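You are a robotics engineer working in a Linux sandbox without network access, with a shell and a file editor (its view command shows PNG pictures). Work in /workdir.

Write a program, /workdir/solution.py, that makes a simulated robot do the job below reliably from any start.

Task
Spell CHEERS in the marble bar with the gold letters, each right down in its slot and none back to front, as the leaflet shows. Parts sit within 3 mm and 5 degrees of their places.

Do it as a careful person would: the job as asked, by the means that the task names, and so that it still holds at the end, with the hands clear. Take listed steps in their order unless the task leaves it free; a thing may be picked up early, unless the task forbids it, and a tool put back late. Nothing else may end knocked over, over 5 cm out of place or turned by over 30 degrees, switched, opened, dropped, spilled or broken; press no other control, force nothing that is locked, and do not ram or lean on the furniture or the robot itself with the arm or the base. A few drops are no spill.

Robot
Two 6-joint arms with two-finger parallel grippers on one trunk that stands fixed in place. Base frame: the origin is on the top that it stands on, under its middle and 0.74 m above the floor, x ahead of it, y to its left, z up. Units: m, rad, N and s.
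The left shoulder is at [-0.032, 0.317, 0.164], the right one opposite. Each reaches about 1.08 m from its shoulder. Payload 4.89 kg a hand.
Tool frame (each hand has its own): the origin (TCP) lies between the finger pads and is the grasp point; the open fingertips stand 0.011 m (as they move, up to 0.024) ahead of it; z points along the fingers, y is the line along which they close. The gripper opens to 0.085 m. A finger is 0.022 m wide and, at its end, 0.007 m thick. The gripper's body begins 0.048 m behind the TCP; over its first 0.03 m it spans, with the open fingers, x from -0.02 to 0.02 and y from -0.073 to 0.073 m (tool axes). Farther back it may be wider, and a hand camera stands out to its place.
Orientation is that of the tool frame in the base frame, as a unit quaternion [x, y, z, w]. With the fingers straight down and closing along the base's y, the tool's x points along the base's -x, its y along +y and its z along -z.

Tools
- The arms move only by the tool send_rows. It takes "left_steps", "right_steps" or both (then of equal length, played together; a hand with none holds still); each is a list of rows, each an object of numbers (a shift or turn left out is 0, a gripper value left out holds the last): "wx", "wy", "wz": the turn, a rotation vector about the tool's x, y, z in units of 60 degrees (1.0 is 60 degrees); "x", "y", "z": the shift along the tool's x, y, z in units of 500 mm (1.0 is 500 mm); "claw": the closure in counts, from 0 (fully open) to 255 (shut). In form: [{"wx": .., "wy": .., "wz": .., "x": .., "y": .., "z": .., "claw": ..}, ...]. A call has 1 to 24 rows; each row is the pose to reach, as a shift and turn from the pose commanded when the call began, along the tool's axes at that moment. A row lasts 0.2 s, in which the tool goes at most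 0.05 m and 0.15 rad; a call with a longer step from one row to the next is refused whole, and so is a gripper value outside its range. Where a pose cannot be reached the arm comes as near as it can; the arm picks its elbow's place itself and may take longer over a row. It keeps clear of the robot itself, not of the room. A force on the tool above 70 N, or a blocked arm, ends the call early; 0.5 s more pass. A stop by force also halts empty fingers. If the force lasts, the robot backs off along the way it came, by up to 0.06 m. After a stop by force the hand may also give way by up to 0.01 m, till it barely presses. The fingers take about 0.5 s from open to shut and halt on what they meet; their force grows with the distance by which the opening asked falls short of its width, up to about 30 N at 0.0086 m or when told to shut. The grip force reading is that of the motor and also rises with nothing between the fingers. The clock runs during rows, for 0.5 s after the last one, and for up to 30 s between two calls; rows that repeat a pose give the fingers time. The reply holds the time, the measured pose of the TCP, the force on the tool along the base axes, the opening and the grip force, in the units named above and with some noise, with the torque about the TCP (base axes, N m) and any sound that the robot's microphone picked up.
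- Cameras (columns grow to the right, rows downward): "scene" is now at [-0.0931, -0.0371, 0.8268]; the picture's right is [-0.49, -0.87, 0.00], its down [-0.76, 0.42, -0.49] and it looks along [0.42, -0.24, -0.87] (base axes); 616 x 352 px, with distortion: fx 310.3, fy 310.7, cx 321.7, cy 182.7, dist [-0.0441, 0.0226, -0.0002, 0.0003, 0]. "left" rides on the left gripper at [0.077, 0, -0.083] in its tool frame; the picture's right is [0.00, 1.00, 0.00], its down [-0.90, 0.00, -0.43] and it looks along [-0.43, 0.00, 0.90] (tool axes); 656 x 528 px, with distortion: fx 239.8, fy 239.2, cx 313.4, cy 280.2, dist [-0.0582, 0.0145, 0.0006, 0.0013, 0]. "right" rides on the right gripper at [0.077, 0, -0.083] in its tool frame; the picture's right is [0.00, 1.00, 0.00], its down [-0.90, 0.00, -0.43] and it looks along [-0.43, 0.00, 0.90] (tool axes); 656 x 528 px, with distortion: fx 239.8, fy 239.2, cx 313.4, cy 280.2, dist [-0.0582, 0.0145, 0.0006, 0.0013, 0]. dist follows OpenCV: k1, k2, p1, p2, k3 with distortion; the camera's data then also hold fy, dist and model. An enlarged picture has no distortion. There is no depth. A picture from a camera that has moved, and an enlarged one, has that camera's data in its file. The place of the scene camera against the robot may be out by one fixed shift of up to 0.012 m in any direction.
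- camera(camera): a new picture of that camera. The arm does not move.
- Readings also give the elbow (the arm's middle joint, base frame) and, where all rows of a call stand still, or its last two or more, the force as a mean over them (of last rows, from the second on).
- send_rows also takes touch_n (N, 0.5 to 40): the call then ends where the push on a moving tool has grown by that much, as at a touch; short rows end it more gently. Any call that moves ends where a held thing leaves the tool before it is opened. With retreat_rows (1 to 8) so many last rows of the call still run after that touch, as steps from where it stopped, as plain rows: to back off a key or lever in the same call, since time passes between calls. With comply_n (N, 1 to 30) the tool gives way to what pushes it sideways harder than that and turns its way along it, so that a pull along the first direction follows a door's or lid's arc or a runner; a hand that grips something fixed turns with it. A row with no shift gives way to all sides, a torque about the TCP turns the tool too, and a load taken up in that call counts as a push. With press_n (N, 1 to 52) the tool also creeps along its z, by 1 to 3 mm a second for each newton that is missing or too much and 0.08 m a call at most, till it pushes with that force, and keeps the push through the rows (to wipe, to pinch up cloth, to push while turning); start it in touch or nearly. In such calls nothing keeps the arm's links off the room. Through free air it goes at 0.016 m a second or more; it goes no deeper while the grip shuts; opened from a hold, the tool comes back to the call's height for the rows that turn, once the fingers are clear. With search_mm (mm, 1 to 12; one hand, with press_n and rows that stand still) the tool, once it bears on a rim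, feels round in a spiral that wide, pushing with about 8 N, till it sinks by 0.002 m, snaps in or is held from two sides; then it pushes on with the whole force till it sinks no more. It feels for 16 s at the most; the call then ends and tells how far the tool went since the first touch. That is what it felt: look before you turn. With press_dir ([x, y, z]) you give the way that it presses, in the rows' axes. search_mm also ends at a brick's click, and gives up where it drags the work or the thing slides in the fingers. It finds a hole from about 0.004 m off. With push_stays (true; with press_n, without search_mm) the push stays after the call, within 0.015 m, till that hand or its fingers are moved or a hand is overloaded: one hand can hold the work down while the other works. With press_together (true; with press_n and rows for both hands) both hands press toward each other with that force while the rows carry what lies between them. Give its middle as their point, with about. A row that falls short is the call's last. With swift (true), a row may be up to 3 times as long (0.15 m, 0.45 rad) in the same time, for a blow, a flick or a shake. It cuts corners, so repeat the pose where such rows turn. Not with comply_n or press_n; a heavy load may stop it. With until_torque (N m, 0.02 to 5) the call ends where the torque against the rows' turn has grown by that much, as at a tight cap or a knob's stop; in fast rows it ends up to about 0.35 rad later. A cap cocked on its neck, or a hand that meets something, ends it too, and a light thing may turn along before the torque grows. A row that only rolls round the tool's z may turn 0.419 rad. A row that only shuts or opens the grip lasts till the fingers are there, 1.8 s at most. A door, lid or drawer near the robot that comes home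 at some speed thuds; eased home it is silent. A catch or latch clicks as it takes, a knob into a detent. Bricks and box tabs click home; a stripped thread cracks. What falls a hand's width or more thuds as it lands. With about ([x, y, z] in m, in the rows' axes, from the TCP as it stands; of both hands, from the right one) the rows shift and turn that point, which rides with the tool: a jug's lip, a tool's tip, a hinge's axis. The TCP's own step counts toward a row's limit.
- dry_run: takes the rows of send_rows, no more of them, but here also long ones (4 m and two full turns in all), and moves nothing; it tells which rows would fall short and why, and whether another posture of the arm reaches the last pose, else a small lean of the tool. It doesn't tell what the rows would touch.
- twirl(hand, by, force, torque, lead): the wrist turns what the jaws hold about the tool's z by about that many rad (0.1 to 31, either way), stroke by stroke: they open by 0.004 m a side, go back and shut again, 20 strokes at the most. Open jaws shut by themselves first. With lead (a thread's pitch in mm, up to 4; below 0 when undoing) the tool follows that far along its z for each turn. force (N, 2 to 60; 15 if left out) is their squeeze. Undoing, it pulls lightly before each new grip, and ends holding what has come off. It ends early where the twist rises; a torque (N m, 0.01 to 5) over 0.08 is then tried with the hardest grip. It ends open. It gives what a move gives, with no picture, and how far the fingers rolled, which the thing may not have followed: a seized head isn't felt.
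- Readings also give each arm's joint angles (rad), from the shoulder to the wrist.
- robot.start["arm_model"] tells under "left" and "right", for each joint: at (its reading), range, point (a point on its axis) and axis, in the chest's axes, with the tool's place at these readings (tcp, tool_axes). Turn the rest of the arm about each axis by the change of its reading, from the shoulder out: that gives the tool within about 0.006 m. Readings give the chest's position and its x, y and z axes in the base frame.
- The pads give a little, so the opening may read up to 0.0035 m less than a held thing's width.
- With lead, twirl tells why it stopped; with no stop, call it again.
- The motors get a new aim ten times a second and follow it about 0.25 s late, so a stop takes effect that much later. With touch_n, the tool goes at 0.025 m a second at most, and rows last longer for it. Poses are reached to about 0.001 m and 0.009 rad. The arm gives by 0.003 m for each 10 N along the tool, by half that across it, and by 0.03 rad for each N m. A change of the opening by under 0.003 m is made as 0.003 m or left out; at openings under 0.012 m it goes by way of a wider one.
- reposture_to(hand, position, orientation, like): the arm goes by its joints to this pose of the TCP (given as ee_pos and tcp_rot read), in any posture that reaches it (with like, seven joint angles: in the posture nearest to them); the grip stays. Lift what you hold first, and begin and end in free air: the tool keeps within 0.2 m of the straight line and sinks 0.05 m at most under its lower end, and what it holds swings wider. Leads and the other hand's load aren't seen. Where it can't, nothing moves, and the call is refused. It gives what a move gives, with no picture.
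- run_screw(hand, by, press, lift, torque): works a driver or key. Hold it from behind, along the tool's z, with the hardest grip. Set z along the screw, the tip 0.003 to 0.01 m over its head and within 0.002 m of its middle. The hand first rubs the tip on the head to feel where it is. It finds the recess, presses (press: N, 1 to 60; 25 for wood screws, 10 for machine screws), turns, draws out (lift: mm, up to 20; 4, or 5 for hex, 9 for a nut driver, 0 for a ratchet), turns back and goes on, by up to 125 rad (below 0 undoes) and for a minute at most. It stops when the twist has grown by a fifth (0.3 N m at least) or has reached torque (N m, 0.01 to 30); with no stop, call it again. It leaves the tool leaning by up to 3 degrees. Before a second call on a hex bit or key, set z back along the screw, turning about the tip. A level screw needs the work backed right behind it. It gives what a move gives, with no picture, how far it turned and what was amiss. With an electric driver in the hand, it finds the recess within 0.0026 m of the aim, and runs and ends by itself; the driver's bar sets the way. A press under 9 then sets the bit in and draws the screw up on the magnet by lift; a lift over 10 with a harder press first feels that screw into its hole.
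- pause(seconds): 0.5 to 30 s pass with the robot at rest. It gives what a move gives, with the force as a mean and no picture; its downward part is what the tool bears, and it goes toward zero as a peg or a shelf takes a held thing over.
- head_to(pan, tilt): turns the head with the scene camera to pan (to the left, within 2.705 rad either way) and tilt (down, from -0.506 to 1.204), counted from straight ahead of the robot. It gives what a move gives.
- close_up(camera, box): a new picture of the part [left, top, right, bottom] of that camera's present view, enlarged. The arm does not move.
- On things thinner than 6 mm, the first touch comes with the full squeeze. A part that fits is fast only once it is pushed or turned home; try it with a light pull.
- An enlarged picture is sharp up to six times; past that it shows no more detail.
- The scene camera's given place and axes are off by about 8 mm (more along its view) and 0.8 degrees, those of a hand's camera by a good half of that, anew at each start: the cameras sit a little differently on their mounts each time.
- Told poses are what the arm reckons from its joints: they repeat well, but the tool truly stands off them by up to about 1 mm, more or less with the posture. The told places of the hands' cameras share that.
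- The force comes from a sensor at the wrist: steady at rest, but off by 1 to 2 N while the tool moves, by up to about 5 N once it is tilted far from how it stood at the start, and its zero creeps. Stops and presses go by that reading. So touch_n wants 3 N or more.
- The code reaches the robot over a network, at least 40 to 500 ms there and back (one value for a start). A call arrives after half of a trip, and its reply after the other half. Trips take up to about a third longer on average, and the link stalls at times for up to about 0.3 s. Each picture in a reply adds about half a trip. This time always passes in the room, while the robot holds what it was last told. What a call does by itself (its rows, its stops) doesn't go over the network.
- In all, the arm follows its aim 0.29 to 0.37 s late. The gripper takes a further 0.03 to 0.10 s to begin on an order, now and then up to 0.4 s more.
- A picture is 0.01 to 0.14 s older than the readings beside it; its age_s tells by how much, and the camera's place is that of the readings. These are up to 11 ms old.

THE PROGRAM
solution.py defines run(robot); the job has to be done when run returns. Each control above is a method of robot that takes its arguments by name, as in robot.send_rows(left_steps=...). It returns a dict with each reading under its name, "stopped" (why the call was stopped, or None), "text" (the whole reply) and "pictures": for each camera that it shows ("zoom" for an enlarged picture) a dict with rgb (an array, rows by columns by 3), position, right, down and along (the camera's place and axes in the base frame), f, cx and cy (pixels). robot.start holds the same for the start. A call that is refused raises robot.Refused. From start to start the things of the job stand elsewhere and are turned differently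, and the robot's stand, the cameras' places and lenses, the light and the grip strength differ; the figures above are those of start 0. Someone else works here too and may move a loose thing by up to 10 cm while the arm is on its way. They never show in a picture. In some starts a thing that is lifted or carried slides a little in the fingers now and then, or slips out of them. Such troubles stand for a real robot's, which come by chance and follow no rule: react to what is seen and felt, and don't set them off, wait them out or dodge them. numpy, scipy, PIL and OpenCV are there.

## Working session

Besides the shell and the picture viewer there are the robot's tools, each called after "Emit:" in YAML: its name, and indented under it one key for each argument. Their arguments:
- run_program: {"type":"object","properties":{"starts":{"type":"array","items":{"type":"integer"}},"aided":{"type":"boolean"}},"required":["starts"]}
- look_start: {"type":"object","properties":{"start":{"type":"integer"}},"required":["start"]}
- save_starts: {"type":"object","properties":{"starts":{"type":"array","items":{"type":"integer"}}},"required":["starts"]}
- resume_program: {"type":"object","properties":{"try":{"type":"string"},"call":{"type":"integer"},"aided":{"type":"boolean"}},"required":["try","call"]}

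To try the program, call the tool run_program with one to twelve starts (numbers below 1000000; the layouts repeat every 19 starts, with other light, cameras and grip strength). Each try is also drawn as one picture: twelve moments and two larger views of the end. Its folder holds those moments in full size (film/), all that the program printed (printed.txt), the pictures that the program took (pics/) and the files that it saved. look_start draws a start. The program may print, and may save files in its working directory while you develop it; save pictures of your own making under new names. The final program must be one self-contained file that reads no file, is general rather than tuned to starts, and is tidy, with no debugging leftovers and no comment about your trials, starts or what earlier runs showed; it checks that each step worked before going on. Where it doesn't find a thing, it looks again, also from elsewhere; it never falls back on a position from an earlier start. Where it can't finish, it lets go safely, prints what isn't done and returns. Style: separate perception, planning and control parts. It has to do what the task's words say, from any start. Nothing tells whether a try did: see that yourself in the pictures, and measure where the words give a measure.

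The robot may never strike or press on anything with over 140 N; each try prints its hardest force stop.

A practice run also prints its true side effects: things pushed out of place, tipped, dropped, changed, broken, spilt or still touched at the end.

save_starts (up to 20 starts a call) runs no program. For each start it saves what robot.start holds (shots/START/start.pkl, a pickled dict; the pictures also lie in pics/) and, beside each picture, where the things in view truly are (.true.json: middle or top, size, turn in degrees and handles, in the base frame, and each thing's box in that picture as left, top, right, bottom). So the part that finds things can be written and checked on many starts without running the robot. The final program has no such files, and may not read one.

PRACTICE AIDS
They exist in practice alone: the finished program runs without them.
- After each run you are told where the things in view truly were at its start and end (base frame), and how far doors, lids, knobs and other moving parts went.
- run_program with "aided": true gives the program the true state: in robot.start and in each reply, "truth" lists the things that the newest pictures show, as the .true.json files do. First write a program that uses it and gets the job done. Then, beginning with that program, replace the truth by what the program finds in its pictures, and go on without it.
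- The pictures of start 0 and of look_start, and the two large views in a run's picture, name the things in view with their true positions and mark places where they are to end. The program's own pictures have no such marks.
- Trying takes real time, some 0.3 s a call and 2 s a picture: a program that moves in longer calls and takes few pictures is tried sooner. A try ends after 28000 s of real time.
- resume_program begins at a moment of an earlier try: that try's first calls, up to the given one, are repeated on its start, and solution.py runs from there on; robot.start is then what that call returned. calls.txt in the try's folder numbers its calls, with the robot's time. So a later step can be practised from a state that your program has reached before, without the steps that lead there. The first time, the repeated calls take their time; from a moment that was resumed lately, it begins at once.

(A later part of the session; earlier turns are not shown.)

```bash
cd /workdir && cat parts/40_control.py
```

```text
# ======================================================================
# Control
# ======================================================================

FREE, CARRYING, GENTLE = (0.04, 0.13), (0.025, 0.1), (0.008, 0.04)  # The most that a row shifts and turns.
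PARKING = {"left": 0.0, "right": -2.75}  # The way that an idle arm faces.
SLIDE = 0.025                # The room that is left for a carried letter to slide down in the fingers.
HOVER = TAB_LENGTH + 0.015   # The height over its slot at which a letter is lined up.
ATTEMPTS = 6


class Link:
    """The robot, and its latest readings."""

    def __init__(self, robot):
        self.robot = robot
        self.readings = dict(robot.start)

    def call(self, name, **arguments):
        try:
            reply = getattr(self.robot, name)(**arguments)
        except self.robot.Refused as refusal:
            raise Trouble(f"the robot refused {name}: {refusal}") from refusal
        self.readings.update(reply)
        return reply


def claw_row(opening):
    return {"claw": round(np.interp(opening, (0, 0.018, 0.0356, 0.0525, WIDEST), (255, 200, 150, 100, 0)))}


class Arm:
    """One arm with its gripper and its camera."""

    def __init__(self, link, side):
        start = link.robot.start
        self.link, self.side = link, side
        chest = pose(np.array(start["chest axes"]).T, start["chest position"])
        self.chain = Chain(start["arm_model"][side], chest, PARKING[side])
        self.partner = None
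        self.camera = Camera(start["pictures"][side])
        self.shut = False
        self.letter = None  # What it holds,
        self.hold = None    # and that letter's pose in the tool's frame.

    def reading(self, name):
        return np.array(self.link.readings[f"{self.side}_{name}"], float)

    @property
    def tool(self):
        return pose(Rotation.from_quat(self.reading("tcp_rot")).as_matrix(), self.reading("ee_pos"))

    @property
    def joints(self):
        return self.reading("joint angles")[self.chain.used]

    @property
    def opening(self):
        return float(self.reading("gripper_width"))

    @property
    def posture(self):
        return Posture(self.chain, self.joints, self.tool, self.opening)

    def load(self, slide=SLIDE):
        """Points on the held letter in the tool's frame, as it is and as it may slide."""
        if self.letter is None:
            return None
        skin = apply(self.hold, self.letter.shape.skin)
        return np.vstack([skin, skin[::2] + (0, 0, slide)])

    def follow_letter(self):
        """Keep the held letter's pose up to date, and notice if it is gone."""
        letter = self.letter
        if letter is None:
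            return
        letter.pose = self.tool @ self.hold
        if self.opening < THICKNESS / 2:
            self.letter = None
            letter.pose = pose(None, letter.middle * (1, 1, 0)) @ pose(rot_x(np.pi / 2))
            raise Trouble(f"the letter {letter.shape.name} slipped out of the fingers")

    def _rows(self, poses):
        tool, vector, rows = self.tool, np.zeros(3), []
        for place in poses:
            short = rotation_between(tool, place)
            long = short * (1 - 2 * np.pi / max(np.linalg.norm(short), 1e-9))
            vector = min(short, long, key=lambda way: np.linalg.norm(way - vector))
            row = np.r_[apply(inverse(tool), place[:3, 3]) / 0.5, vector / (np.pi / 3)]
            rows.append(dict(zip(("x", "y", "z", "wx", "wy", "wz"), map(float, row))))
        return rows

    def _send(self, rows, **options):
        """Send rows; returns why they were stopped, if they were."""
        stopped = self.link.call("send_rows", **{f"{self.side}_steps": rows}, **options)["stopped"]
        self.follow_letter()
        self.partner.follow_letter()
        return stopped

    def _play(self, waypoints, pace, **options):
        steps = steps_along(self.tool, waypoints, *pace) + waypoints[-1:]
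        for first in range(0, len(steps), 24):
            stopped = self._send(self._rows(steps[first:first + 24]), **options)
            if stopped:
                return stopped
        return None

    def move(self, waypoints, pace=None):
        stopped = self._play(waypoints, pace or (FREE if self.letter is None else CARRYING))
        if stopped or gap(self.tool, waypoints[-1])[0] > 0.01:
            raise Trouble(f"the {self.side} arm did not get there: {stopped or 'out of reach'}")

    def settle(self, goal):
        """Go to a near pose, and take out what the arm misses it by."""
        for _ in range(3):
            distance, angle = gap(self.tool, goal)
            if distance < 0.0003 and angle < 0.004:
                return
            self.move([goal], (0.015, 0.06))

    def feel(self, goal, force):
        """Go slowly towards a pose; returns whether the hand met something on the way."""
        return self._play([goal], (0.005, 0.04), touch_n=force) is not None

    def press_down(self, force):
        """Push down, and give way to the sides."""
        down = [float(part) for part in -self.tool[2, :3]]
        self._send([{"x": 0.0}] * 8, press_n=force, press_dir=down, comply_n=2)

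    def open_to(self, opening):
        """Open the fingers; a grip is eased first, so that they do not spring apart."""
        ease = [claw_row(self.opening - 0.001)] * 2 if self.shut else []
        self.letter, self.shut = None, False
        self._send(ease + [claw_row(opening)] * 2)

    def pinch(self, width):
        """Shut the fingers, and check that something of this width is between them."""
        self.shut = True
        self._send([claw_row(0)] * 3)
        if abs(self.opening - width) > 0.004:
            raise Trouble(f"the fingers shut to {self.opening:.3f} m instead of {width:.3f} m")

    def withdraw(self):
        self.move([self.tool @ shift(z=-APPROACH)], (0.015, 0.06))

    def travel(self, room, goal, detours=(), onward=()):
        """Go to a pose by a clear way that the robot allows, as it does the onward poses; returns whether it went."""
        ways = routes(room, self.tool, self.joints, goal, self.opening, self.load(), detours)
        for waypoints in itertools.islice(ways, 6):
            rows = self._rows([*waypoints, *onward])
            verdict = self.link.call("dry_run", **{f"{self.side}_steps": rows})["text"]
            if "fall short" not in verdict:
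                self.move(waypoints)
                return True
            if "no clear posture" in verdict:
                break
        return False

    def _view(self, picture):
        view = View(picture, self.camera)
        view.discount(np.vstack([self.posture.limbs[:25], self.partner.posture.limbs[:-2],
                                 self.chain.column(), self.partner.chain.column()]), LIMB_RADIUS + 0.015)
        return view

    def look(self):
        return self._view(self.link.call("camera", camera=self.side)["pictures"][self.side])

    def look_closely(self, wide, points):
        """An enlarged picture of the part of a view that shows these points."""
        pixels = np.clip(wide.project(points), 0, wide.size)
        low, high = pixels.min(axis=0), pixels.max(axis=0)
        half = np.clip(((high - low) / wide.size).max() * 0.55, 1 / 12, 1 / 2) * wide.size
        middle = np.clip((low + high) / 2, half, wide.size - half)
        box = [int(value) for value in np.r_[middle - half, middle + half]]
        view = self._view(self.link.call("close_up", camera=self.side, box=box)["pictures"]["zoom"])
        view.correction = wide.correction
        return view


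def letter_bounds(place, margin):
    half = np.array([FOOT_HALF, THICKNESS / 2]) + margin
    return apply(place, box_points((*-half, -TAB_LENGTH - margin), (*half, LETTER_HEIGHT + margin), 1.0))


class Job:
    """The steps of spelling the word."""

    def __init__(self, robot):
        link = Link(robot)
        self.arms = [Arm(link, side) for side in ("left", "right")]
        self.arms[0].partner, self.arms[1].partner = self.arms[::-1]
        self.scene = Scene([arm.chain for arm in self.arms])

    # ------------------------------------------------------------ the arms

    def room(self, arm):
        return self.scene.room(arm.chain, arm.partner.posture, without=arm.letter)

    def park(self, arm):
        goal = arm.chain.parked.tool
        if gap(arm.tool, goal)[0] > 0.02 and not arm.travel(self.room(arm), goal):
            raise Trouble(f"the {arm.side} arm has no clear way to its parking place")

    def use(self, arm):
        """Get an arm ready to work alone."""
        self.park(arm.partner)
        if not arm.camera.calibrated:
            self.calibrate(arm, [])

    def look_from(self, arm, viewpoints, points=None):
        """A view from the first of these poses that the arm can go to and that shows the points, or None."""
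        room = self.room(arm)
        for goal in viewpoints:
            if (room.allows([goal], arm.opening, 0.012, arm.load())
                    and (points is None or room.in_sight(goal, points)) and arm.travel(room, goal)):
                return arm.look()
        return None

    def put_down(self, arm):
        """Lower the held letter to the table, between the bar and the rack, and let it go there."""
        scene = self.scene
        along, across, _ = apply(inverse(scene.row), arm.letter.middle)
        above = shift(z=0.02 - apply(arm.tool, arm.load())[:, 2].min()) @ arm.tool
        for x in sorted(np.linspace(-0.5, 0.1, 7) * scene.row_length, key=lambda x: abs(x - along)):
            if arm.travel(self.room(arm), shift(*scene.row[:3, :3] @ (x - along, -0.065 - across, 0)) @ above):
                break
        arm.feel(shift(z=-0.01 - apply(arm.tool, arm.load())[:, 2].min()) @ arm.tool, 5)
        arm.open_to(arm.opening + 0.012)
        arm.withdraw()

    def back_off(self):
        """After a mishap, let go of everything safely and draw the hands back."""
        for arm in sorted(self.arms, key=lambda arm: arm.letter is not None):
            with reported():
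                if arm.letter is not None:
                    self.put_down(arm)
            with reported():
                if arm.shut and arm.letter is None:
                    arm.open_to(max(arm.opening + 0.005, 0.02))
                if self.room(arm).clearance(arm.tool, arm.joints, arm.opening) < 0.01:
                    arm.withdraw()

    # ---------------------------------------------------------- the survey

    def survey(self):
        """Find the bar and the row of letters from above, and calibrate the first camera."""
        scene, arm = self.scene, self.arms[0]
        for hand in self.arms:
            hand.move([at_height(hand.tool, max(hand.tool[2, 3], HEADROOM + 0.05))])
        self.park(arm.partner)
        views, row = [], None
        for x, y in ((0.33, -0.25), (0.17, -0.25), (0.25, 0.05), (0.25, -0.38), (0.45, 0.0), (0.45, -0.3)):
            views += filter(None, [self.look_from(arm, [viewpoint(np.array([x, y, 0]), HEADROOM + 0.13, 0)])])
            scene.bar, row = (find_bar(views, scene.free), find_row(views)) if views else (None, None)
            if scene.bar is not None and row is not None:
                break
        else:
            raise Trouble("the bar or the letters could not be found")
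        scene.row, scene.row_length = row
        views = self.calibrate(arm, views)
        scene.row, scene.row_length = find_row(views) or row

    def calibrate(self, arm, views):
        """Look at the slots from several sides to learn how the camera sits on the hand."""
        scene = self.scene
        for attempt in range(3):
            if attempt or not views:
                views = [self.locate_bar(arm)]
            targets = [slot_pose(scene.bar, index)[:3, 3] for index in sorted(scene.free, key=lambda k: abs(k - 2.4))]
            for yaw, lean in ((1.4, 0.0), (0.0, 0.45), (-1.4, 0.0)):
                views += filter(None, [self.look_from(arm, (viewpoint(target, distance, yaw, lean)
                                                            for distance in (0.24, 0.3) for target in targets))])
            scene.bar, _ = fit_bar(views, scene.bar, scene.free, calibrate=True)
            if len(views) > 2 and all(max(fit_bar([view], scene.bar, scene.free)[1].values()) > 0.7 for view in views):
                arm.camera.calibrated = True
                return views
            arm.camera.mount_error = np.eye(4)
        raise Trouble(f"the {arm.side} camera could not be calibrated")

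    def read_rack(self):
        """Look at the faces of the letters in the rack, and tell which is which."""
        scene = self.scene
        views = []
        for arm, shares in zip(self.arms, ((-0.33, 0, 0.33), (0.36, 0.15, -0.2))):
            self.use(arm)
            for share in shares:
                part = scene.row @ shift(x=share * scene.row_length)
                points = apply(part, box_points((-0.1, 0, 0), (0.1, 0, LETTER_HEIGHT), 0.1))
                wide = self.look_from(arm, face_viewpoints(part, (0.27, 0.36)), points)
                if wide is not None:
                    views += [wide, arm.look_closely(wide, points)]
            places = letter_places(views, scene.row, scene.row_length) if views else []
            read = [recognise(views, place) for place in places]
            names = [letter.shape.name for letter, share, lead in read if share > 0.6 and lead > 0.04]
            if all(names.count(name) >= WORD.count(name) for name in WORD):
                scene.letters = [letter for letter, _, _ in read]
                return
        raise Trouble("not all of the word's letters were seen in the rack")

    # ------------------------------------------------------------- the bar

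    def track_bar(self, view, needed):
        """Refit the bar in a view; returns whether the needed slot is still where it was, or nearly."""
        bar, seen = fit_bar([view], self.scene.bar, self.scene.free)
        if seen[needed] < 0.5:
            return False
        self.scene.move_bar(bar)
        return True

    def locate_bar(self, arm):
        """Find the bar afresh from above; returns the view that showed it."""
        scene = self.scene
        middle = (slot_pose(scene.bar, scene.free[0]) + slot_pose(scene.bar, scene.free[-1]))[:3, 3] / 2
        for offset in ((0.03, 0, 0), (0.1, 0.1, 0), (0, -0.1, 0), (0.12, -0.1, 0), (0, 0.12, 0)):
            view = self.look_from(arm, (viewpoint(middle + offset, distance, yaw)
                                        for distance in (0.32, 0.4) for yaw in (0, 0.8, -0.8)))
            bar = view and find_bar([view], scene.free)
            if bar is not None:
                scene.move_bar(bar)
                return view
        raise Trouble("the bar could not be found")

    def fetch_bar(self):
        """Slide the bar to where the hands reach all of its free slots."""
        for _ in range(5):
            if bar_lies_well(self.scene):
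                return
            self.locate_bar(self.drag_bar())

    def drag_bar(self):
        """Pinch the wall between a slot and the bar's side, and draw the bar along the table; returns the arm."""
        scene = self.scene
        for arm, (index, grip, poses) in itertools.product(self.arms, bar_drags(scene)):
            path = [place @ grip.pose for place in [poses[0] @ shift(z=APPROACH), *poses]]
            if arm.letter is None and scene.room(arm.chain, with_bar=False).allows(path, grip.opening, 0.003):
                self.use(arm)
                arm.open_to(grip.opening)
                if arm.travel(self.room(arm), path[0], onward=path[1:2]):
                    break
        else:
            raise Trouble("the bar cannot be slid from where it lies")
        if not self.track_bar(arm.look(), index):
            return arm
        goal = scene.bar @ grip.pose
        arm.settle(shift(z=0.012) @ goal)
        arm.feel(goal, 6)
        if arm.tool[2, 3] < goal[2, 3] + 0.0025:
            arm.pinch(grip.width)
            arm.move([place @ inverse(poses[0]) @ arm.tool for place in poses[1:]], GENTLE)
            scene.move_bar(poses[-1])
            arm.open_to(grip.opening)
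        arm.withdraw()
        return arm

    # ------------------------------------------------- picking a letter up

    def find(self, letter):
        """Look for a letter that is no longer where it was: first round its last place, then along the rack."""
        scene = self.scene
        lane = [apply(scene.row, (share * scene.row_length, -0.08, 0)) for share in (0, -0.45, 0.45)]
        for target in np.array([letter.middle, *lane]) * (1, 1, 0):
            arm = min(self.arms, key=lambda arm: abs(np.linalg.norm(arm.chain.base - target) - 0.45))
            self.use(arm)
            points = box_points(target - (0.03, 0.03, 0), target + (0.03, 0.03, 0), 0.06)
            views = list(filter(None, (self.look_from(arm, side, points) for side in viewpoints_round(target))))
            bar = find_bar(views, scene.free)
            if bar is not None:
                scene.move_bar(bar)
            views = [view.blank_out(scene.others(letter)) for view in views]
            for middle in gold_lumps(views, target)[:3] if len(views) > 1 else []:
                place, evidence = find_loose(views, letter.shape, middle)
                if evidence > 0.5:
                    letter.pose = place
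                    return
        raise Trouble(f"the letter {letter.shape.name} could not be found")

    def approach(self, arm, letter, grip):
        """Bring the open hand before a grip on the letter; returns whether there was a way."""
        goal = letter.pose @ grip.pose
        arm.open_to(grip.opening)
        return arm.travel(self.room(arm), goal @ shift(z=-APPROACH), onward=[goal])

    def close_on(self, arm, letter, grip):
        """Look at the letter from before the grip, then go in and pinch it."""
        floor = floor_under(letter.pose)
        views = [arm.look().blank_out(self.scene.others(letter))]
        letter.pose = fit_letter(views, letter.shape, letter.pose, SEEN_EDGE_ON if grip.width == THICKNESS else LYING, floor)
        if overlap(views, letter.shape, letter.pose, floor)[1] < 0.6:
            raise Trouble(f"the letter {letter.shape.name} is not where it was")
        goal = letter.pose @ grip.pose
        arm.settle(goal @ shift(z=-0.05))
        if not arm.feel(goal, 6):
            arm.settle(goal)
        elif gap(arm.tool, goal)[0] > 0.004:
            raise Trouble(f"the fingers met something beside the letter {letter.shape.name}")
        arm.pinch(grip.width)

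    def pick_up(self, letter, index):
        """Get the letter into a hand that holds it by its faces and can reach its slot; returns that arm."""
        slot = slot_pose(self.scene.bar, index)
        for chain, grip in ways_to_take(self.scene, letter, slot):
            arm = self.arms[self.scene.chains.index(chain)]
            self.use(arm)
            if self.approach(arm, letter, grip):
                break
        else:
            raise Trouble(f"no hand can get at the letter {letter.shape.name}")
        self.close_on(arm, letter, grip)
        arm.letter, arm.hold = letter, inverse(arm.tool) @ letter.pose
        arm.move([shift(z=0.024) @ arm.tool], GENTLE)
        arm.move([shift(z=0.028) @ arm.tool])
        return arm if grip.width == THICKNESS else self.hand_over(arm, slot)

    def hand_over(self, giver, slot):
        """Hold a letter that is pinched by its edges out to the other hand; returns that arm."""
        letter, taker = giver.letter, giver.partner
        self.measure_hold(giver, [giver.look()])
        for place, grip in itertools.islice(meetings(self.scene, giver.chain, taker.chain, letter, giver.hold, slot), 8):
            if giver.travel(self.room(giver), place @ inverse(giver.hold)):
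                self.measure_hold(giver, [giver.look()])
                if self.approach(taker, letter, grip):
                    break
        else:
            raise Trouble("the hands found no way to meet")
        self.close_on(taker, letter, grip)
        hold = inverse(grip.pose)
        giver.open_to(giver.opening + 0.012)
        taker.letter, taker.hold = letter, hold
        giver.withdraw()
        self.park(giver)
        return taker

    # ------------------------------------------------- putting a letter in

    def measure_hold(self, arm, views, floor=-1.0):
        letter = arm.letter
        views = [view.blank_out(self.scene.others(letter)) for view in views]
        hold, share = find_in_hand(views, letter.shape, arm.tool, arm.hold, floor)
        if share < 0.6:
            raise Trouble(f"the letter {letter.shape.name} could not be made out in the fingers")
        arm.hold, letter.pose = hold, arm.tool @ hold

    def bring(self, arm, index):
        """Carry the letter to beside its slot, and measure both there; returns the other hand's view of them."""
        scene = self.scene
        for _ in range(3):
            slot = slot_pose(scene.bar, index)
            beside = [slot @ shift(y=y, z=z) @ inverse(arm.hold) for y, z in ((0.052, 0.045), (-0.052, 0.045), (0.04, 0.14))]
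            if not any(arm.travel(self.room(arm), goal, lanes(scene.row, arm.tool, goal)) for goal in beside):
                raise Trouble("there is no clear way to the slot")
            own = arm.look()
            if self.track_bar(own, index):
                break
            self.locate_bar(arm)
            self.fetch_bar()
            self.use(arm)
        else:
            raise Trouble("the slot could not be seen")
        points = np.vstack([letter_bounds(place, 0)[::2] for place in (arm.letter.pose, slot)])
        watch = self.look_from(arm.partner, face_viewpoints(slot @ pose(rot_z(np.pi)), (0.42, 0.48, 0.36)), points)
        if watch is None:
            raise Trouble("the other hand cannot see the slot")
        self.measure_hold(arm, [arm.look_closely(own, letter_bounds(arm.letter.pose, 0.012)),
                                arm.partner.look_closely(watch, letter_bounds(arm.letter.pose, 0.025))])
        return watch

    def look_at_slot(self, watcher, watch, index):
        slot = slot_pose(self.scene.bar, index)
        return watcher.look_closely(watch, np.vstack([letter_bounds(slot @ shift(z=z), 0.008) for z in (0.008, HOVER)]))

    def line_up(self, arm, watch, index):
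        """Hold the letter upright just over its slot; returns whether the other hand's camera finds it so."""
        scene = self.scene
        slot = slot_pose(scene.bar, index)
        aside = apply(inverse(slot), arm.letter.pose[:3, 3])[1]
        upright, over = (slot @ shift(y=y, z=HOVER) @ inverse(arm.hold) for y in (aside, 0))
        if not self.room(arm).allows(steps_between(upright, over, 0.01, 0.1), arm.opening, 0.0, arm.load(0), arm.joints):
            raise Trouble(f"there is no room to put the letter {arm.letter.shape.name} in as it is held")
        arm.move([upright])
        if arm.feel(over, 6):
            arm.move([upright @ shift(z=-0.02)], GENTLE)
        view = self.look_at_slot(arm.partner, watch, index)
        bar, seen = fit_bar([view], scene.bar, [index])
        if seen[index] > 0.4:  # Both hands are to take the slot for one and the same point.
            view.correction = watch.correction = shift(*(slot - slot_pose(bar, index))[:3, 3]) @ watch.correction
        self.measure_hold(arm, [view])
        distance, angle = gap(arm.letter.pose, slot @ shift(z=HOVER))
        return distance < 0.006 and angle < 0.06

    def lower(self, arm, watch, index):
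        """Lower the lined-up letter into its slot; returns whether it went right down, or else draws it out again."""
        slot = slot_pose(self.scene.bar, index)
        arm.settle(slot @ shift(z=TAB_LENGTH + 0.005) @ inverse(arm.hold))
        arm.feel(slot @ shift(z=-0.004) @ inverse(arm.hold), 5)
        if arm.letter.pose[2, 3] > slot[2, 3] + 0.0015:
            arm.press_down(8)
        self.measure_hold(arm, [self.look_at_slot(arm.partner, watch, index)], slot[2, 3])
        distance, angle = gap(arm.letter.pose, slot)
        if distance < 0.004 and angle < 0.07:
            return True
        arm.move([shift(z=slot[2, 3] + HOVER - arm.letter.pose[2, 3]) @ arm.tool], GENTLE)
        return False

    def put_in(self, arm, index):
        """Put the held letter into its slot, let go, and check how it sits."""
        letter = arm.letter
        watch = self.bring(arm, index)
        if not any(self.line_up(arm, watch, index) and self.lower(arm, watch, index) for _ in range(ATTEMPTS)):
            raise Trouble(f"the letter {letter.shape.name} would not go into its slot")
        arm.open_to(THICKNESS + 0.016)
        arm.withdraw()
        slot = slot_pose(self.scene.bar, index)
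        seen, share, _ = recognise([self.look_at_slot(arm.partner, watch, index)], slot)
        distance, angle = gap(seen.pose, slot)
        if seen.shape is not letter.shape or share < 0.7 or distance > 0.0025 or angle > 0.06:
            raise Trouble(f"the letter {letter.shape.name} does not sit well")
        letter.pose = slot
        self.scene.spelt[index] = letter

    # ------------------------------------------------------------ the word

    def set_letter(self, index):
        """Put the right letter into a slot; after a mishap, look for it and try again."""
        scene = self.scene
        spare = [letter for letter in scene.letters if letter not in scene.spelt.values()]
        letter = min((letter for letter in spare if letter.shape.name == WORD[index]),
                     key=lambda letter: gap(letter.pose, slot_pose(scene.bar, index))[0])
        for attempt in range(ATTEMPTS):
            if attempt:
                self.back_off()
                self.find(letter)
            with reported():
                self.fetch_bar()
                return self.put_in(self.pick_up(letter, index), index)

    def spell(self):
        self.survey()
        self.fetch_bar()
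        self.read_rack()
        for arm in self.arms:
            self.use(arm)
        for index in range(len(WORD)):
            with reported():
                self.set_letter(index)
            if index not in self.scene.spelt:
                self.back_off()

    def finish(self):
        """Leave the hands empty and clear, and say what is not done."""
        self.back_off()
        for arm in sorted(self.arms, key=lambda arm: -arm.tool[2, 3]):
            with reported():
                self.park(arm)
        for index in self.scene.free:
            print(f"Not done: the letter {WORD[index]} is not in slot {index + 1}.")


def run(robot):
    job = Job(robot)
    with reported():
        job.spell()
    job.finish()
```

```bash
cd /workdir && cat parts/20_perception.py
```

```text
# ======================================================================
# Perception
# ======================================================================

class Camera:
    """What has been learnt about one hand's camera."""

    def __init__(self, picture):
        pixels = picture["rgb"].reshape(-1, 3).astype(np.float32)
        pixels = pixels[(pixels.mean(axis=1) > 70) & (pixels.max(axis=1) < 240)]
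        self.cast = np.median(pixels / pixels.mean(axis=1)[:, None], axis=0)
        self.mount_error = np.eye(4)
        self.calibrated = False


class View:
    """A picture, the place from which it was taken, and its colours."""

    def __init__(self, picture, camera):
        self.camera = camera
        left, _, right = np.linalg.svd(np.column_stack([picture[key] for key in ("right", "down", "along")]))
        self.told_pose = pose(left @ right, picture["position"])
        self.correction = np.eye(4)
        self.focal = np.array([picture["f"], picture.get("fy", picture["f"])], float)
        self.centre = np.array([picture["cx"], picture["cy"]], float)
        self.distortion = np.array(picture.get("dist", np.zeros(5)), float)
        self.size = np.array(picture["rgb"].shape[1::-1])

        colours = cv2.GaussianBlur(picture["rgb"].astype(np.float32), (0, 0), 0.6) / camera.cast
        red, green, blue = cv2.split(colours)
        self.grey = colours.mean(axis=2)
        self.yellow = green - blue
        self.saturation = self.yellow / (green + blue + 20)
        hue = self.yellow / np.maximum(red - blue, 1)
        self.gold = np.clip((hue - 0.56) / 0.06, 0, 1) * np.clip((self.saturation - 0.22) / 0.1, 0, 1)
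        sheen = np.clip((hue - 0.55) / 0.04, 0, 1) * np.clip((self.saturation - 0.03) / 0.03, 0, 1)
        other = (1 - np.maximum(self.gold, sheen)) * np.clip((self.grey - 35) / 25, 0, 1)
        # +1 speaks for a letter and -1 against; pale sheen says little, and black like the fingers nothing.
        self.evidence = np.maximum(self.gold, 0.4 * sheen) - other

    @property
    def pose(self):
        return self.correction @ self.told_pose @ self.camera.mount_error

    def scale_at(self, point):
        """Pixels to the metre."""
        return self.focal[0] / np.linalg.norm(self.pose[:3, 3] - point)

    def project(self, points, place=None):
        local = apply(inverse(self.pose if place is None else place), points)
        x, y = np.moveaxis(local[..., :2] / np.maximum(local[..., 2:], 0.01), -1, 0)
        k1, k2, p1, p2, _ = self.distortion
        square = x * x + y * y
        gain = 1 + square * (k1 + square * k2)
        bent = np.stack([x * gain + 2 * p1 * x * y + p2 * (square + 2 * x * x),
                         y * gain + 2 * p2 * x * y + p1 * (square + 2 * y * y)], axis=-1)
        return np.clip(bent * self.focal + self.centre, -3000, 3000)

    def rays(self, pixels):
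        lens = np.array([[self.focal[0], 0, self.centre[0]], [0, self.focal[1], self.centre[1]], [0, 0, 1]])
        flat = cv2.undistortPoints(np.asarray(pixels, float).reshape(-1, 1, 2), lens, self.distortion)[:, 0]
        rays = np.insert(flat, 2, 1, axis=1) @ self.pose[:3, :3].T
        return rays / np.linalg.norm(rays, axis=1)[:, None]

    def onto_level(self, pixels, height):
        """Where the rays through these pixels meet a level plane."""
        rays = self.rays(pixels)
        return self.pose[:3, 3] + rays * (height - self.pose[2, 3]) / np.minimum(rays[:, 2:], -0.01)

    def discount(self, balls, radius):
        """Let nothing speak against a letter where these balls may hide it."""
        grid = np.stack(np.meshgrid(np.arange(2, self.size[0], 4), np.arange(2, self.size[1], 4)), axis=-1)
        offsets = balls - self.pose[:3, 3]
        hidden = self.rays(grid) @ offsets.T > np.sqrt(np.maximum((offsets ** 2).sum(axis=1) - radius ** 2, 0))
        hidden = cv2.resize(hidden.any(axis=1).reshape(grid.shape[:2]).astype(np.uint8), tuple(map(int, self.size)))
        self.evidence = np.where(hidden, self.gold, self.evidence)

    def blank_out(self, letters):
        """Let the gold of these letters say nothing about any other."""
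        known = np.zeros(self.evidence.shape, np.uint8)
        for letter in letters:
            mask, (left, top) = silhouette(self, letter.shape, letter.pose, floor_under(letter.pose))
            known[top:top + mask.shape[0], left:left + mask.shape[1]] |= mask
        self.evidence[(cv2.dilate(known, np.ones((7, 7), np.uint8)) > 0) & (self.evidence > 0)] = 0
        return self

    def edge_normals(self, points, directions):
        """The pixels of points on edges, and the unit normals of those edges in the picture."""
        pixels = self.project(points)
        normals = (self.project(points + 1e-4 * directions) - pixels)[:, ::-1] * [1, -1]
        return pixels, normals / (np.linalg.norm(normals, axis=1)[:, None] + 1e-12)


def sample(image, pixels, outside=np.nan):
    """The image's values at an array (rows, columns, 2) of pixels."""
    return cv2.remap(image, pixels.astype(np.float32), None, cv2.INTER_LINEAR, borderValue=outside)


def steepest_rise(image, pixels, normals, reach):
    """The places near the pixels where the image rises most along the normals, and by how much."""
    offsets = np.arange(-reach - 2, reach + 2.01, 0.25)
    profiles = sample(image, pixels[:, None] + offsets[:, None] * normals[:, None])
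    rises = np.nan_to_num(profiles[:, 8:] - profiles[:, :-8])
    offsets = offsets[4:-4]
    strength = rises.max(axis=1)
    near_peak = np.abs(offsets - offsets[rises.argmax(axis=1), None]) < 2
    weights = np.clip(rises - strength[:, None] / 2, 1e-9, None) * near_peak
    return pixels + normals * (weights @ offsets / weights.sum(axis=1))[:, None], strength


# ---------------------------------------------------------------- the bar

def slot_marks(view):
    """The black oblongs of a slot's size in pale surroundings: their middles and headings."""
    around = cv2.morphologyEx(view.grey, cv2.MORPH_CLOSE, np.ones((41, 41), np.uint8))
    dark = ((view.grey < 0.4 * around) & (around > 80)).astype(np.uint8)
    marks = []
    for contour in cv2.findContours(dark, cv2.RETR_LIST, cv2.CHAIN_APPROX_NONE)[0]:
        if len(contour) < 12:
            continue
        outline = view.onto_level(contour, BAR_SIZE[2])[:, :2].astype(np.float32)
        middle, (length, width), angle = cv2.minAreaRect(outline)
        if length < width:
            length, width, angle = width, length, angle + 90
        if not (0.017 < length < 0.031 and 0.008 < width < 0.02):
            continue
        place = pose(rot_z(np.radians(angle)), (*middle, BAR_SIZE[2]))
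        ring = view.project(apply(place, [[(x, y, 0) for x in (-0.015, 0, 0.015) for y in (-0.014, 0.014)]]))
        if np.median(sample(view.saturation, ring)) < 0.1 and np.median(sample(view.grey, ring)) > 80:
            marks.append((place[:3, 3], np.radians(angle)))
    return marks


def bar_guesses(views, free):
    """Rough poses of the bar that put a mark on each of its free slots, the likeliest first."""
    marks = [mark for view in views for mark in slot_marks(view)]
    middles = np.array([middle for middle, _ in marks])
    guesses = []
    for (first, angle), (last, _) in itertools.product(marks, marks if len(free) > 1 else marks[:1]):
        if len(free) > 1:
            angle = np.arctan2(last[1] - first[1], last[0] - first[0])
        if np.sin(angle) > 0:  # The word reads from the robot's left to its right.
            angle += np.pi
        bar = pose(rot_z(angle), first) @ shift(x=-SLOT_PLACES[free[0]])
        error = max(np.linalg.norm(middles - slot_pose(bar, index)[:3, 3], axis=1).min() for index in free)
        if error < 0.01:
            guesses.append((error, bar))
    return [bar for _, bar in sorted(guesses, key=lambda guess: guess[0])]


def slot_rims(free):
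    """Points round these slots in the bar's frame, and the rim's direction at each."""
    points, directions = [], []
    for index, side in itertools.product(free, (-1, 1)):
        for share in np.linspace(-0.33, 0.33, 5):
            points += [(SLOT_PLACES[index] + share * SLOT_SIZE[0], side * SLOT_SIZE[1] / 2, -SLOT_BEVEL),
                       (SLOT_PLACES[index] + side * SLOT_SIZE[0] / 2, share * SLOT_SIZE[1], -SLOT_BEVEL)]
            directions += [(side, 0, 0), (0, -side, 0)]
    return np.array(points), np.array(directions, float)


def fit_bar(views, bar, free, calibrate=False):
    """Fit the bar to the rims of its free slots; with calibrate, the camera's mount too.

    Returns the bar's pose and, for each free slot, the share of its rim that fits.
    """
    camera = views[0].camera
    points, directions = slot_rims(free)
    count = 10 if calibrate else 4
    mount = np.r_[camera.mount_error[:3, 3], rotation_between(np.eye(4), camera.mount_error)]

    def placed(values):
        return bar @ pose(rot_z(values[2]), (values[0], values[1], 0))

    def misses(values, sightings):
        error = nudge(values[4:]) if calibrate else camera.mount_error
        rim = apply(placed(values), points)
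        return np.array([((view.project(rim, view.told_pose @ error) - found) * normals).sum(axis=1) + values[3]
                         for view, (found, normals, _) in zip(views, sightings)])

    def residuals(values, sightings):
        used = np.array([clear for _, _, clear in sightings])
        spread = np.array([0.02, 0.02, 0.05, 0.5] + [0.004] * 3 + [0.008] * 3)[:count]
        return np.r_[misses(values, sightings)[used] / 0.3, values / spread]

    values = np.r_[np.zeros(4), mount][:count]
    for reach in (7, 4, 2, 2):
        sightings = []
        for view in views:
            pixels, normals = view.edge_normals(apply(placed(values), points), directions @ placed(values)[:3, :3].T)
            zoom = max(1, view.scale_at(bar[:3, 3]) / 1500)
            found, strength = steepest_rise(view.grey, pixels, normals, reach * zoom)
            inside = sample(view.grey, (found - 2.5 * normals)[None])[0]
            sightings.append((found, normals, (strength > 30) & (inside < strength)))
        values = least_squares(residuals, values, args=(sightings,), loss="cauchy", x_scale="jac").x
        if calibrate:
            camera.mount_error = nudge(values[4:])
    good = (np.abs(misses(values, sightings)) < 1) & np.array([clear for _, _, clear in sightings])
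    return placed(values), dict(zip(free, good.reshape(len(views), len(free), -1).mean(axis=2).max(axis=0)))


def find_bar(views, free):
    """The bar's pose, if the views show all of its free slots."""
    for guess in bar_guesses(views, free)[:8]:
        bar, seen = fit_bar(views, guess, free)
        if np.mean(list(seen.values())) > 0.5:
            return bar
    return None


# ------------------------------------------------------------ the letters

def silhouette(view, shape, place, floor, scale=1):
    """A mask of what the letter shows above the floor, and the pixel of the mask's corner."""
    corners = apply(place, shape.corners)
    corners[..., 2] = np.maximum(corners[..., 2], floor)
    pixels = view.project(corners)
    low = np.clip(pixels.min(axis=(0, 1)) - 3, 0, view.size - 1).astype(int)
    high = np.clip(pixels.max(axis=(0, 1)) + 4, 1, view.size).astype(int)
    mask = np.zeros((high - low)[::-1] * scale, np.uint8)
    front, back = np.rint((pixels - low) * scale * 16).astype(np.int32)
    for face in (front, back):
        cv2.fillPoly(mask, np.split(face, shape.ring_ends[:-1]), 1, shift=4)
    for wall in np.stack([front, front[shape.following], back[shape.following], back], axis=1):
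        cv2.fillConvexPoly(mask, wall, 1, shift=4)
    return mask, low


def overlap(views, shape, place, floor=-1.0):
    """The evidence for the letter at this place: in all, and as a share of the most it could be."""
    total = area = 0.0
    for view in views:
        mask, (left, top) = silhouette(view, shape, place, floor)
        values = view.evidence[top:top + mask.shape[0], left:left + mask.shape[1]][mask > 0]
        total += values.sum()
        area += np.abs(values).sum()
    return total, total / max(area, 30.0)


def outline_sightings(view, shape, place, floor, reach):
    """Points of the letter's silhouette, where gold ends near each, and the outward normals."""
    points = apply(place, shape.edge_points)
    pixels, normals = view.edge_normals(points, shape.edge_directions @ place[:3, :3].T)
    mask, low = silhouette(view, shape, place, floor, scale=3)
    ahead, behind = sample(mask, np.stack([pixels + 0.7 * normals - low, pixels - 0.7 * normals - low]) * 3, 0)
    normals *= np.where(behind, 1, -1)[:, None]
    found, strength = steepest_rise(view.yellow, pixels, -normals, reach)
    inside, outside = sample(view.evidence, np.stack([found - 2 * normals, found + 2.5 * normals]), 0)
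    clear = (ahead != behind) & (points[:, 2] > floor - 0.001) & (strength > 8) & (inside > 0.2) & (outside < 0.45)
    return shape.edge_points[clear], found[clear], normals[clear]


def fit_letter(views, shape, guess, spread, floor=-1.0, reaches=(0.005, 0.003, 0.0015, 0.001)):
    """Fit the letter's silhouette to the gold in the views.

    spread says how far off the guess may be: along and round the letter's three axes.
    """
    spread = np.asarray(spread, float)
    scales = [view.scale_at(apply(guess, (0, 0, 0.04))) for view in views]

    def placed(values):
        return guess @ shift(z=0.04) @ nudge(values[:6] * spread) @ shift(z=-0.04)

    def residuals(values, sightings):
        place = placed(values)
        misses = [(((view.project(apply(place, points)) - found) * normals).sum(axis=1) / scale + values[6] * 2e-4)
                  / (0.0002 + 0.2 / scale) for view, scale, (points, found, normals) in zip(views, scales, sightings)]
        return np.concatenate(misses + [values] * 2)

    values = np.zeros(7)  # The last one is how much wider than life gold looks.
    for reach in reaches:
        sightings = [outline_sightings(view, shape, placed(values), floor, max(2, reach * scale))
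                     for view, scale in zip(views, scales)]
        values = least_squares(residuals, values, args=(sightings,), loss="soft_l1", max_nfev=12).x
    return placed(values)


STANDING = (0.004, 0.004, 0.001, 0.02, 0.02, 0.03)
LOOSE = (0.004, 0.004, 0.004, 0.1, 0.1, 0.1)
LYING = (0.002, 0.0005, 0.002, 0.01, 0.03, 0.01)
SEEN_EDGE_ON = (0.0007, 0.003, 0.0003, 0.005, 0.003, 0.01)


def recognise(views, place):
    """The letter that stands near this place, facing either way, and how sure that is (0 to 1)."""
    floor = place[2, 3]
    trials = []
    for shape, facing in itertools.product(SHAPES.values(), (0, np.pi)):
        if facing and shape.symmetric:
            continue
        starts = [place @ pose(rot_z(facing), (x, 0, 0)) for x in np.linspace(-0.006, 0.006, 7)]
        scores = [overlap(views, shape, start, floor)[0] for start in starts]
        trials.append((max(scores), shape, starts[np.argmax(scores)]))
    fits = []
    for _, shape, start in sorted(trials, key=lambda trial: -trial[0])[:4]:
        fitted = fit_letter(views, shape, start, STANDING, floor)
        fits.append((*overlap(views, shape, fitted, floor), Letter(shape, fitted)))
    (total, share, letter), (runner_up, _, _) = sorted(fits, key=lambda fit: -fit[0])[:2]
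    return letter, share, 1 - runner_up / max(total, 1.0)


def gold_in_all(views, points):
    """For an array (rows, columns, 3) of points: do at least two views show gold, and none deny it?"""
    evidence = np.array([sample(view.evidence, view.project(points), 0) for view in views])
    return ((evidence > 0.5).sum(axis=0) >= 2) & (evidence.min(axis=0) > -0.5)


def find_row(views):
    """The row of standing letters: the pose of its middle on the rack, and its length."""
    x, y = np.meshgrid(np.arange(0.0, 0.7, 0.002), np.arange(-0.9, 0.9, 0.002))
    upright = np.logical_and.reduce([gold_in_all(views, np.stack([x, y, np.full_like(x, RACK_HEIGHT + z)], axis=-1))
                                     for z in (FOOT_HEIGHT, LETTER_HEIGHT - STROKE / 2)])
    spots = np.column_stack([x[upright], y[upright]]).astype(np.float32)
    if len(spots) < 200:
        return None
    dx, dy, x, y = cv2.fitLine(spots, cv2.DIST_WELSCH, 0.004, 1e-4, 1e-3).ravel()
    row = pose(rot_z(np.arctan2(dy, dx) + (np.pi if dy > 0 else 0)), (x, y, RACK_HEIGHT))
    along, across, _ = apply(inverse(row), np.insert(spots, 2, 0, axis=1)).T
    first, last = np.percentile(along[np.abs(across) < 0.01], (0.3, 99.7))
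    return row @ shift(x=(first + last) / 2), last - first


def letter_places(views, row, length):
    """The places along the row where a gold foot stands on the rack, with a gap at either end."""
    along = np.arange(-length / 2 - 0.1, length / 2 + 0.1, 0.002)
    foot = np.linspace(-FOOT_HALF, FOOT_HALF, 29)
    gaps = np.outer((-1, 1), FOOT_HALF + np.linspace(0.002, 0.014, 7)).ravel()

    def mean_evidence(offsets):
        x = along[:, None] + offsets
        points = apply(row, np.stack([x, np.full_like(x, -THICKNESS / 2), np.full_like(x, FOOT_HEIGHT)], axis=-1))
        evidence = np.array([sample(view.evidence, view.project(points), 0) for view in views])
        return (evidence.sum(axis=0) / np.maximum(np.abs(evidence).sum(axis=0), 0.5)).mean(axis=1)

    gold = mean_evidence(foot)
    score = np.where(gold > 0.3, gold - mean_evidence(gaps), 0)
    places = []
    while score.max() > 0.5:
        places.append(along[score.argmax()])
        score[np.abs(along - places[-1]) < 2 * FOOT_HALF] = 0
    return [row @ shift(x=x) for x in sorted(places)]


def find_in_hand(views, shape, tool, expected, floor):
    """The held letter's pose in the tool's frame, which may have slid along the pads, and its share of evidence."""
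    closing = np.abs(expected[1, :3])
    give = 1.0 if len(views) > 1 else 0.1
    spread = np.r_[0.004 * (1 - closing) + 0.001 * give * closing, 0.08 * closing + 0.004 * give]

    def fitted(start):
        place = fit_letter(views, shape, start, spread, floor)
        return (*overlap(views, shape, place, floor), place)

    slides = [tool @ pose(rot_y(angle), offset) @ expected for angle in np.radians(np.arange(-48, 49, 6))
              for offset in box_points((-0.024, 0, -0.016), (0.024, 0, 0.04), 0.004)]
    best = np.argsort(-core_evidence(views, shape, np.array(slides)))[:40]
    starts = sorted((slides[k] for k in best), key=lambda start: -overlap(views, shape, start, floor)[0])
    _, share, place = max(map(fitted, [tool @ expected] + starts[:2]), key=lambda fit: fit[0])
    return inverse(tool) @ place, share


def core_evidence(views, shape, places):
    """For an array of poses, the mean evidence at points inside the letter: a quick, rough overlap."""
    points = np.einsum("nij,kj->nki", places[:, :3, :3], shape.core) + places[:, None, :3, 3]
    return np.mean([sample(view.evidence, view.project(points), 0) for view in views], axis=(0, 2))


def gold_lumps(views, near):
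    """The middles of the places round a point where the views agree on gold, the biggest first."""
    x, y, z = np.meshgrid(np.arange(-0.2, 0.2, 0.004) + near[0], np.arange(-0.3, 0.3, 0.004) + near[1],
                          np.arange(0.005, 0.13, 0.004), indexing="ij")
    points = np.stack([x, y, z], axis=-1)
    gold = gold_in_all(views, points.reshape(len(x), -1, 3)).reshape(x.shape)
    labels, count = ndimage.label(ndimage.binary_dilation(gold, iterations=2))
    lumps = [points[gold & (labels == label)] for label in range(1, count + 1)]
    return [lump.mean(axis=0) for lump in sorted(lumps, key=len, reverse=True) if len(lump) > 80]


def find_loose(views, shape, middle):
    """The pose of a letter that lies, leans or stands anyhow with its middle near a point, and how well it fits."""
    turns = Rotation.from_euler("xyz", list(itertools.product(range(0, 360, 18), range(-90, 91, 18), range(0, 360, 15))),
                                degrees=True).as_matrix()
    places = np.array([pose(rotation, middle - rotation @ shape.core.mean(axis=0)) for rotation in turns])
    for reach, kept in ((0, 1200), (0.008, 200), (0.004, 60), (0.002, 60)):
        moved = np.array([shift(*offset) @ places for offset in box_points((-reach,) * 3, (reach,) * 3, reach or 1)])
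        scores = np.array([core_evidence(views, shape, batch) for batch in moved])
        order = np.argsort(-scores.max(axis=0))[:kept]
        places = moved[scores.argmax(axis=0)[order], order]
    starts = []
    for place in sorted(places, key=lambda place: -overlap(views, shape, place, floor_under(place))[0]):
        if len(starts) < 8 and all(gap(place, start)[1] > 0.45 for start in starts):
            starts.append(place)
    fits = [fit_letter(views, shape, start, LOOSE, floor_under(start), (0.006, 0.004, 0.003, 0.002, 0.001))
            for start in starts]
    place = max(fits, key=lambda place: overlap(views, shape, place, floor_under(place))[0])
    return place, core_evidence(views, shape, place[None])[0]
```

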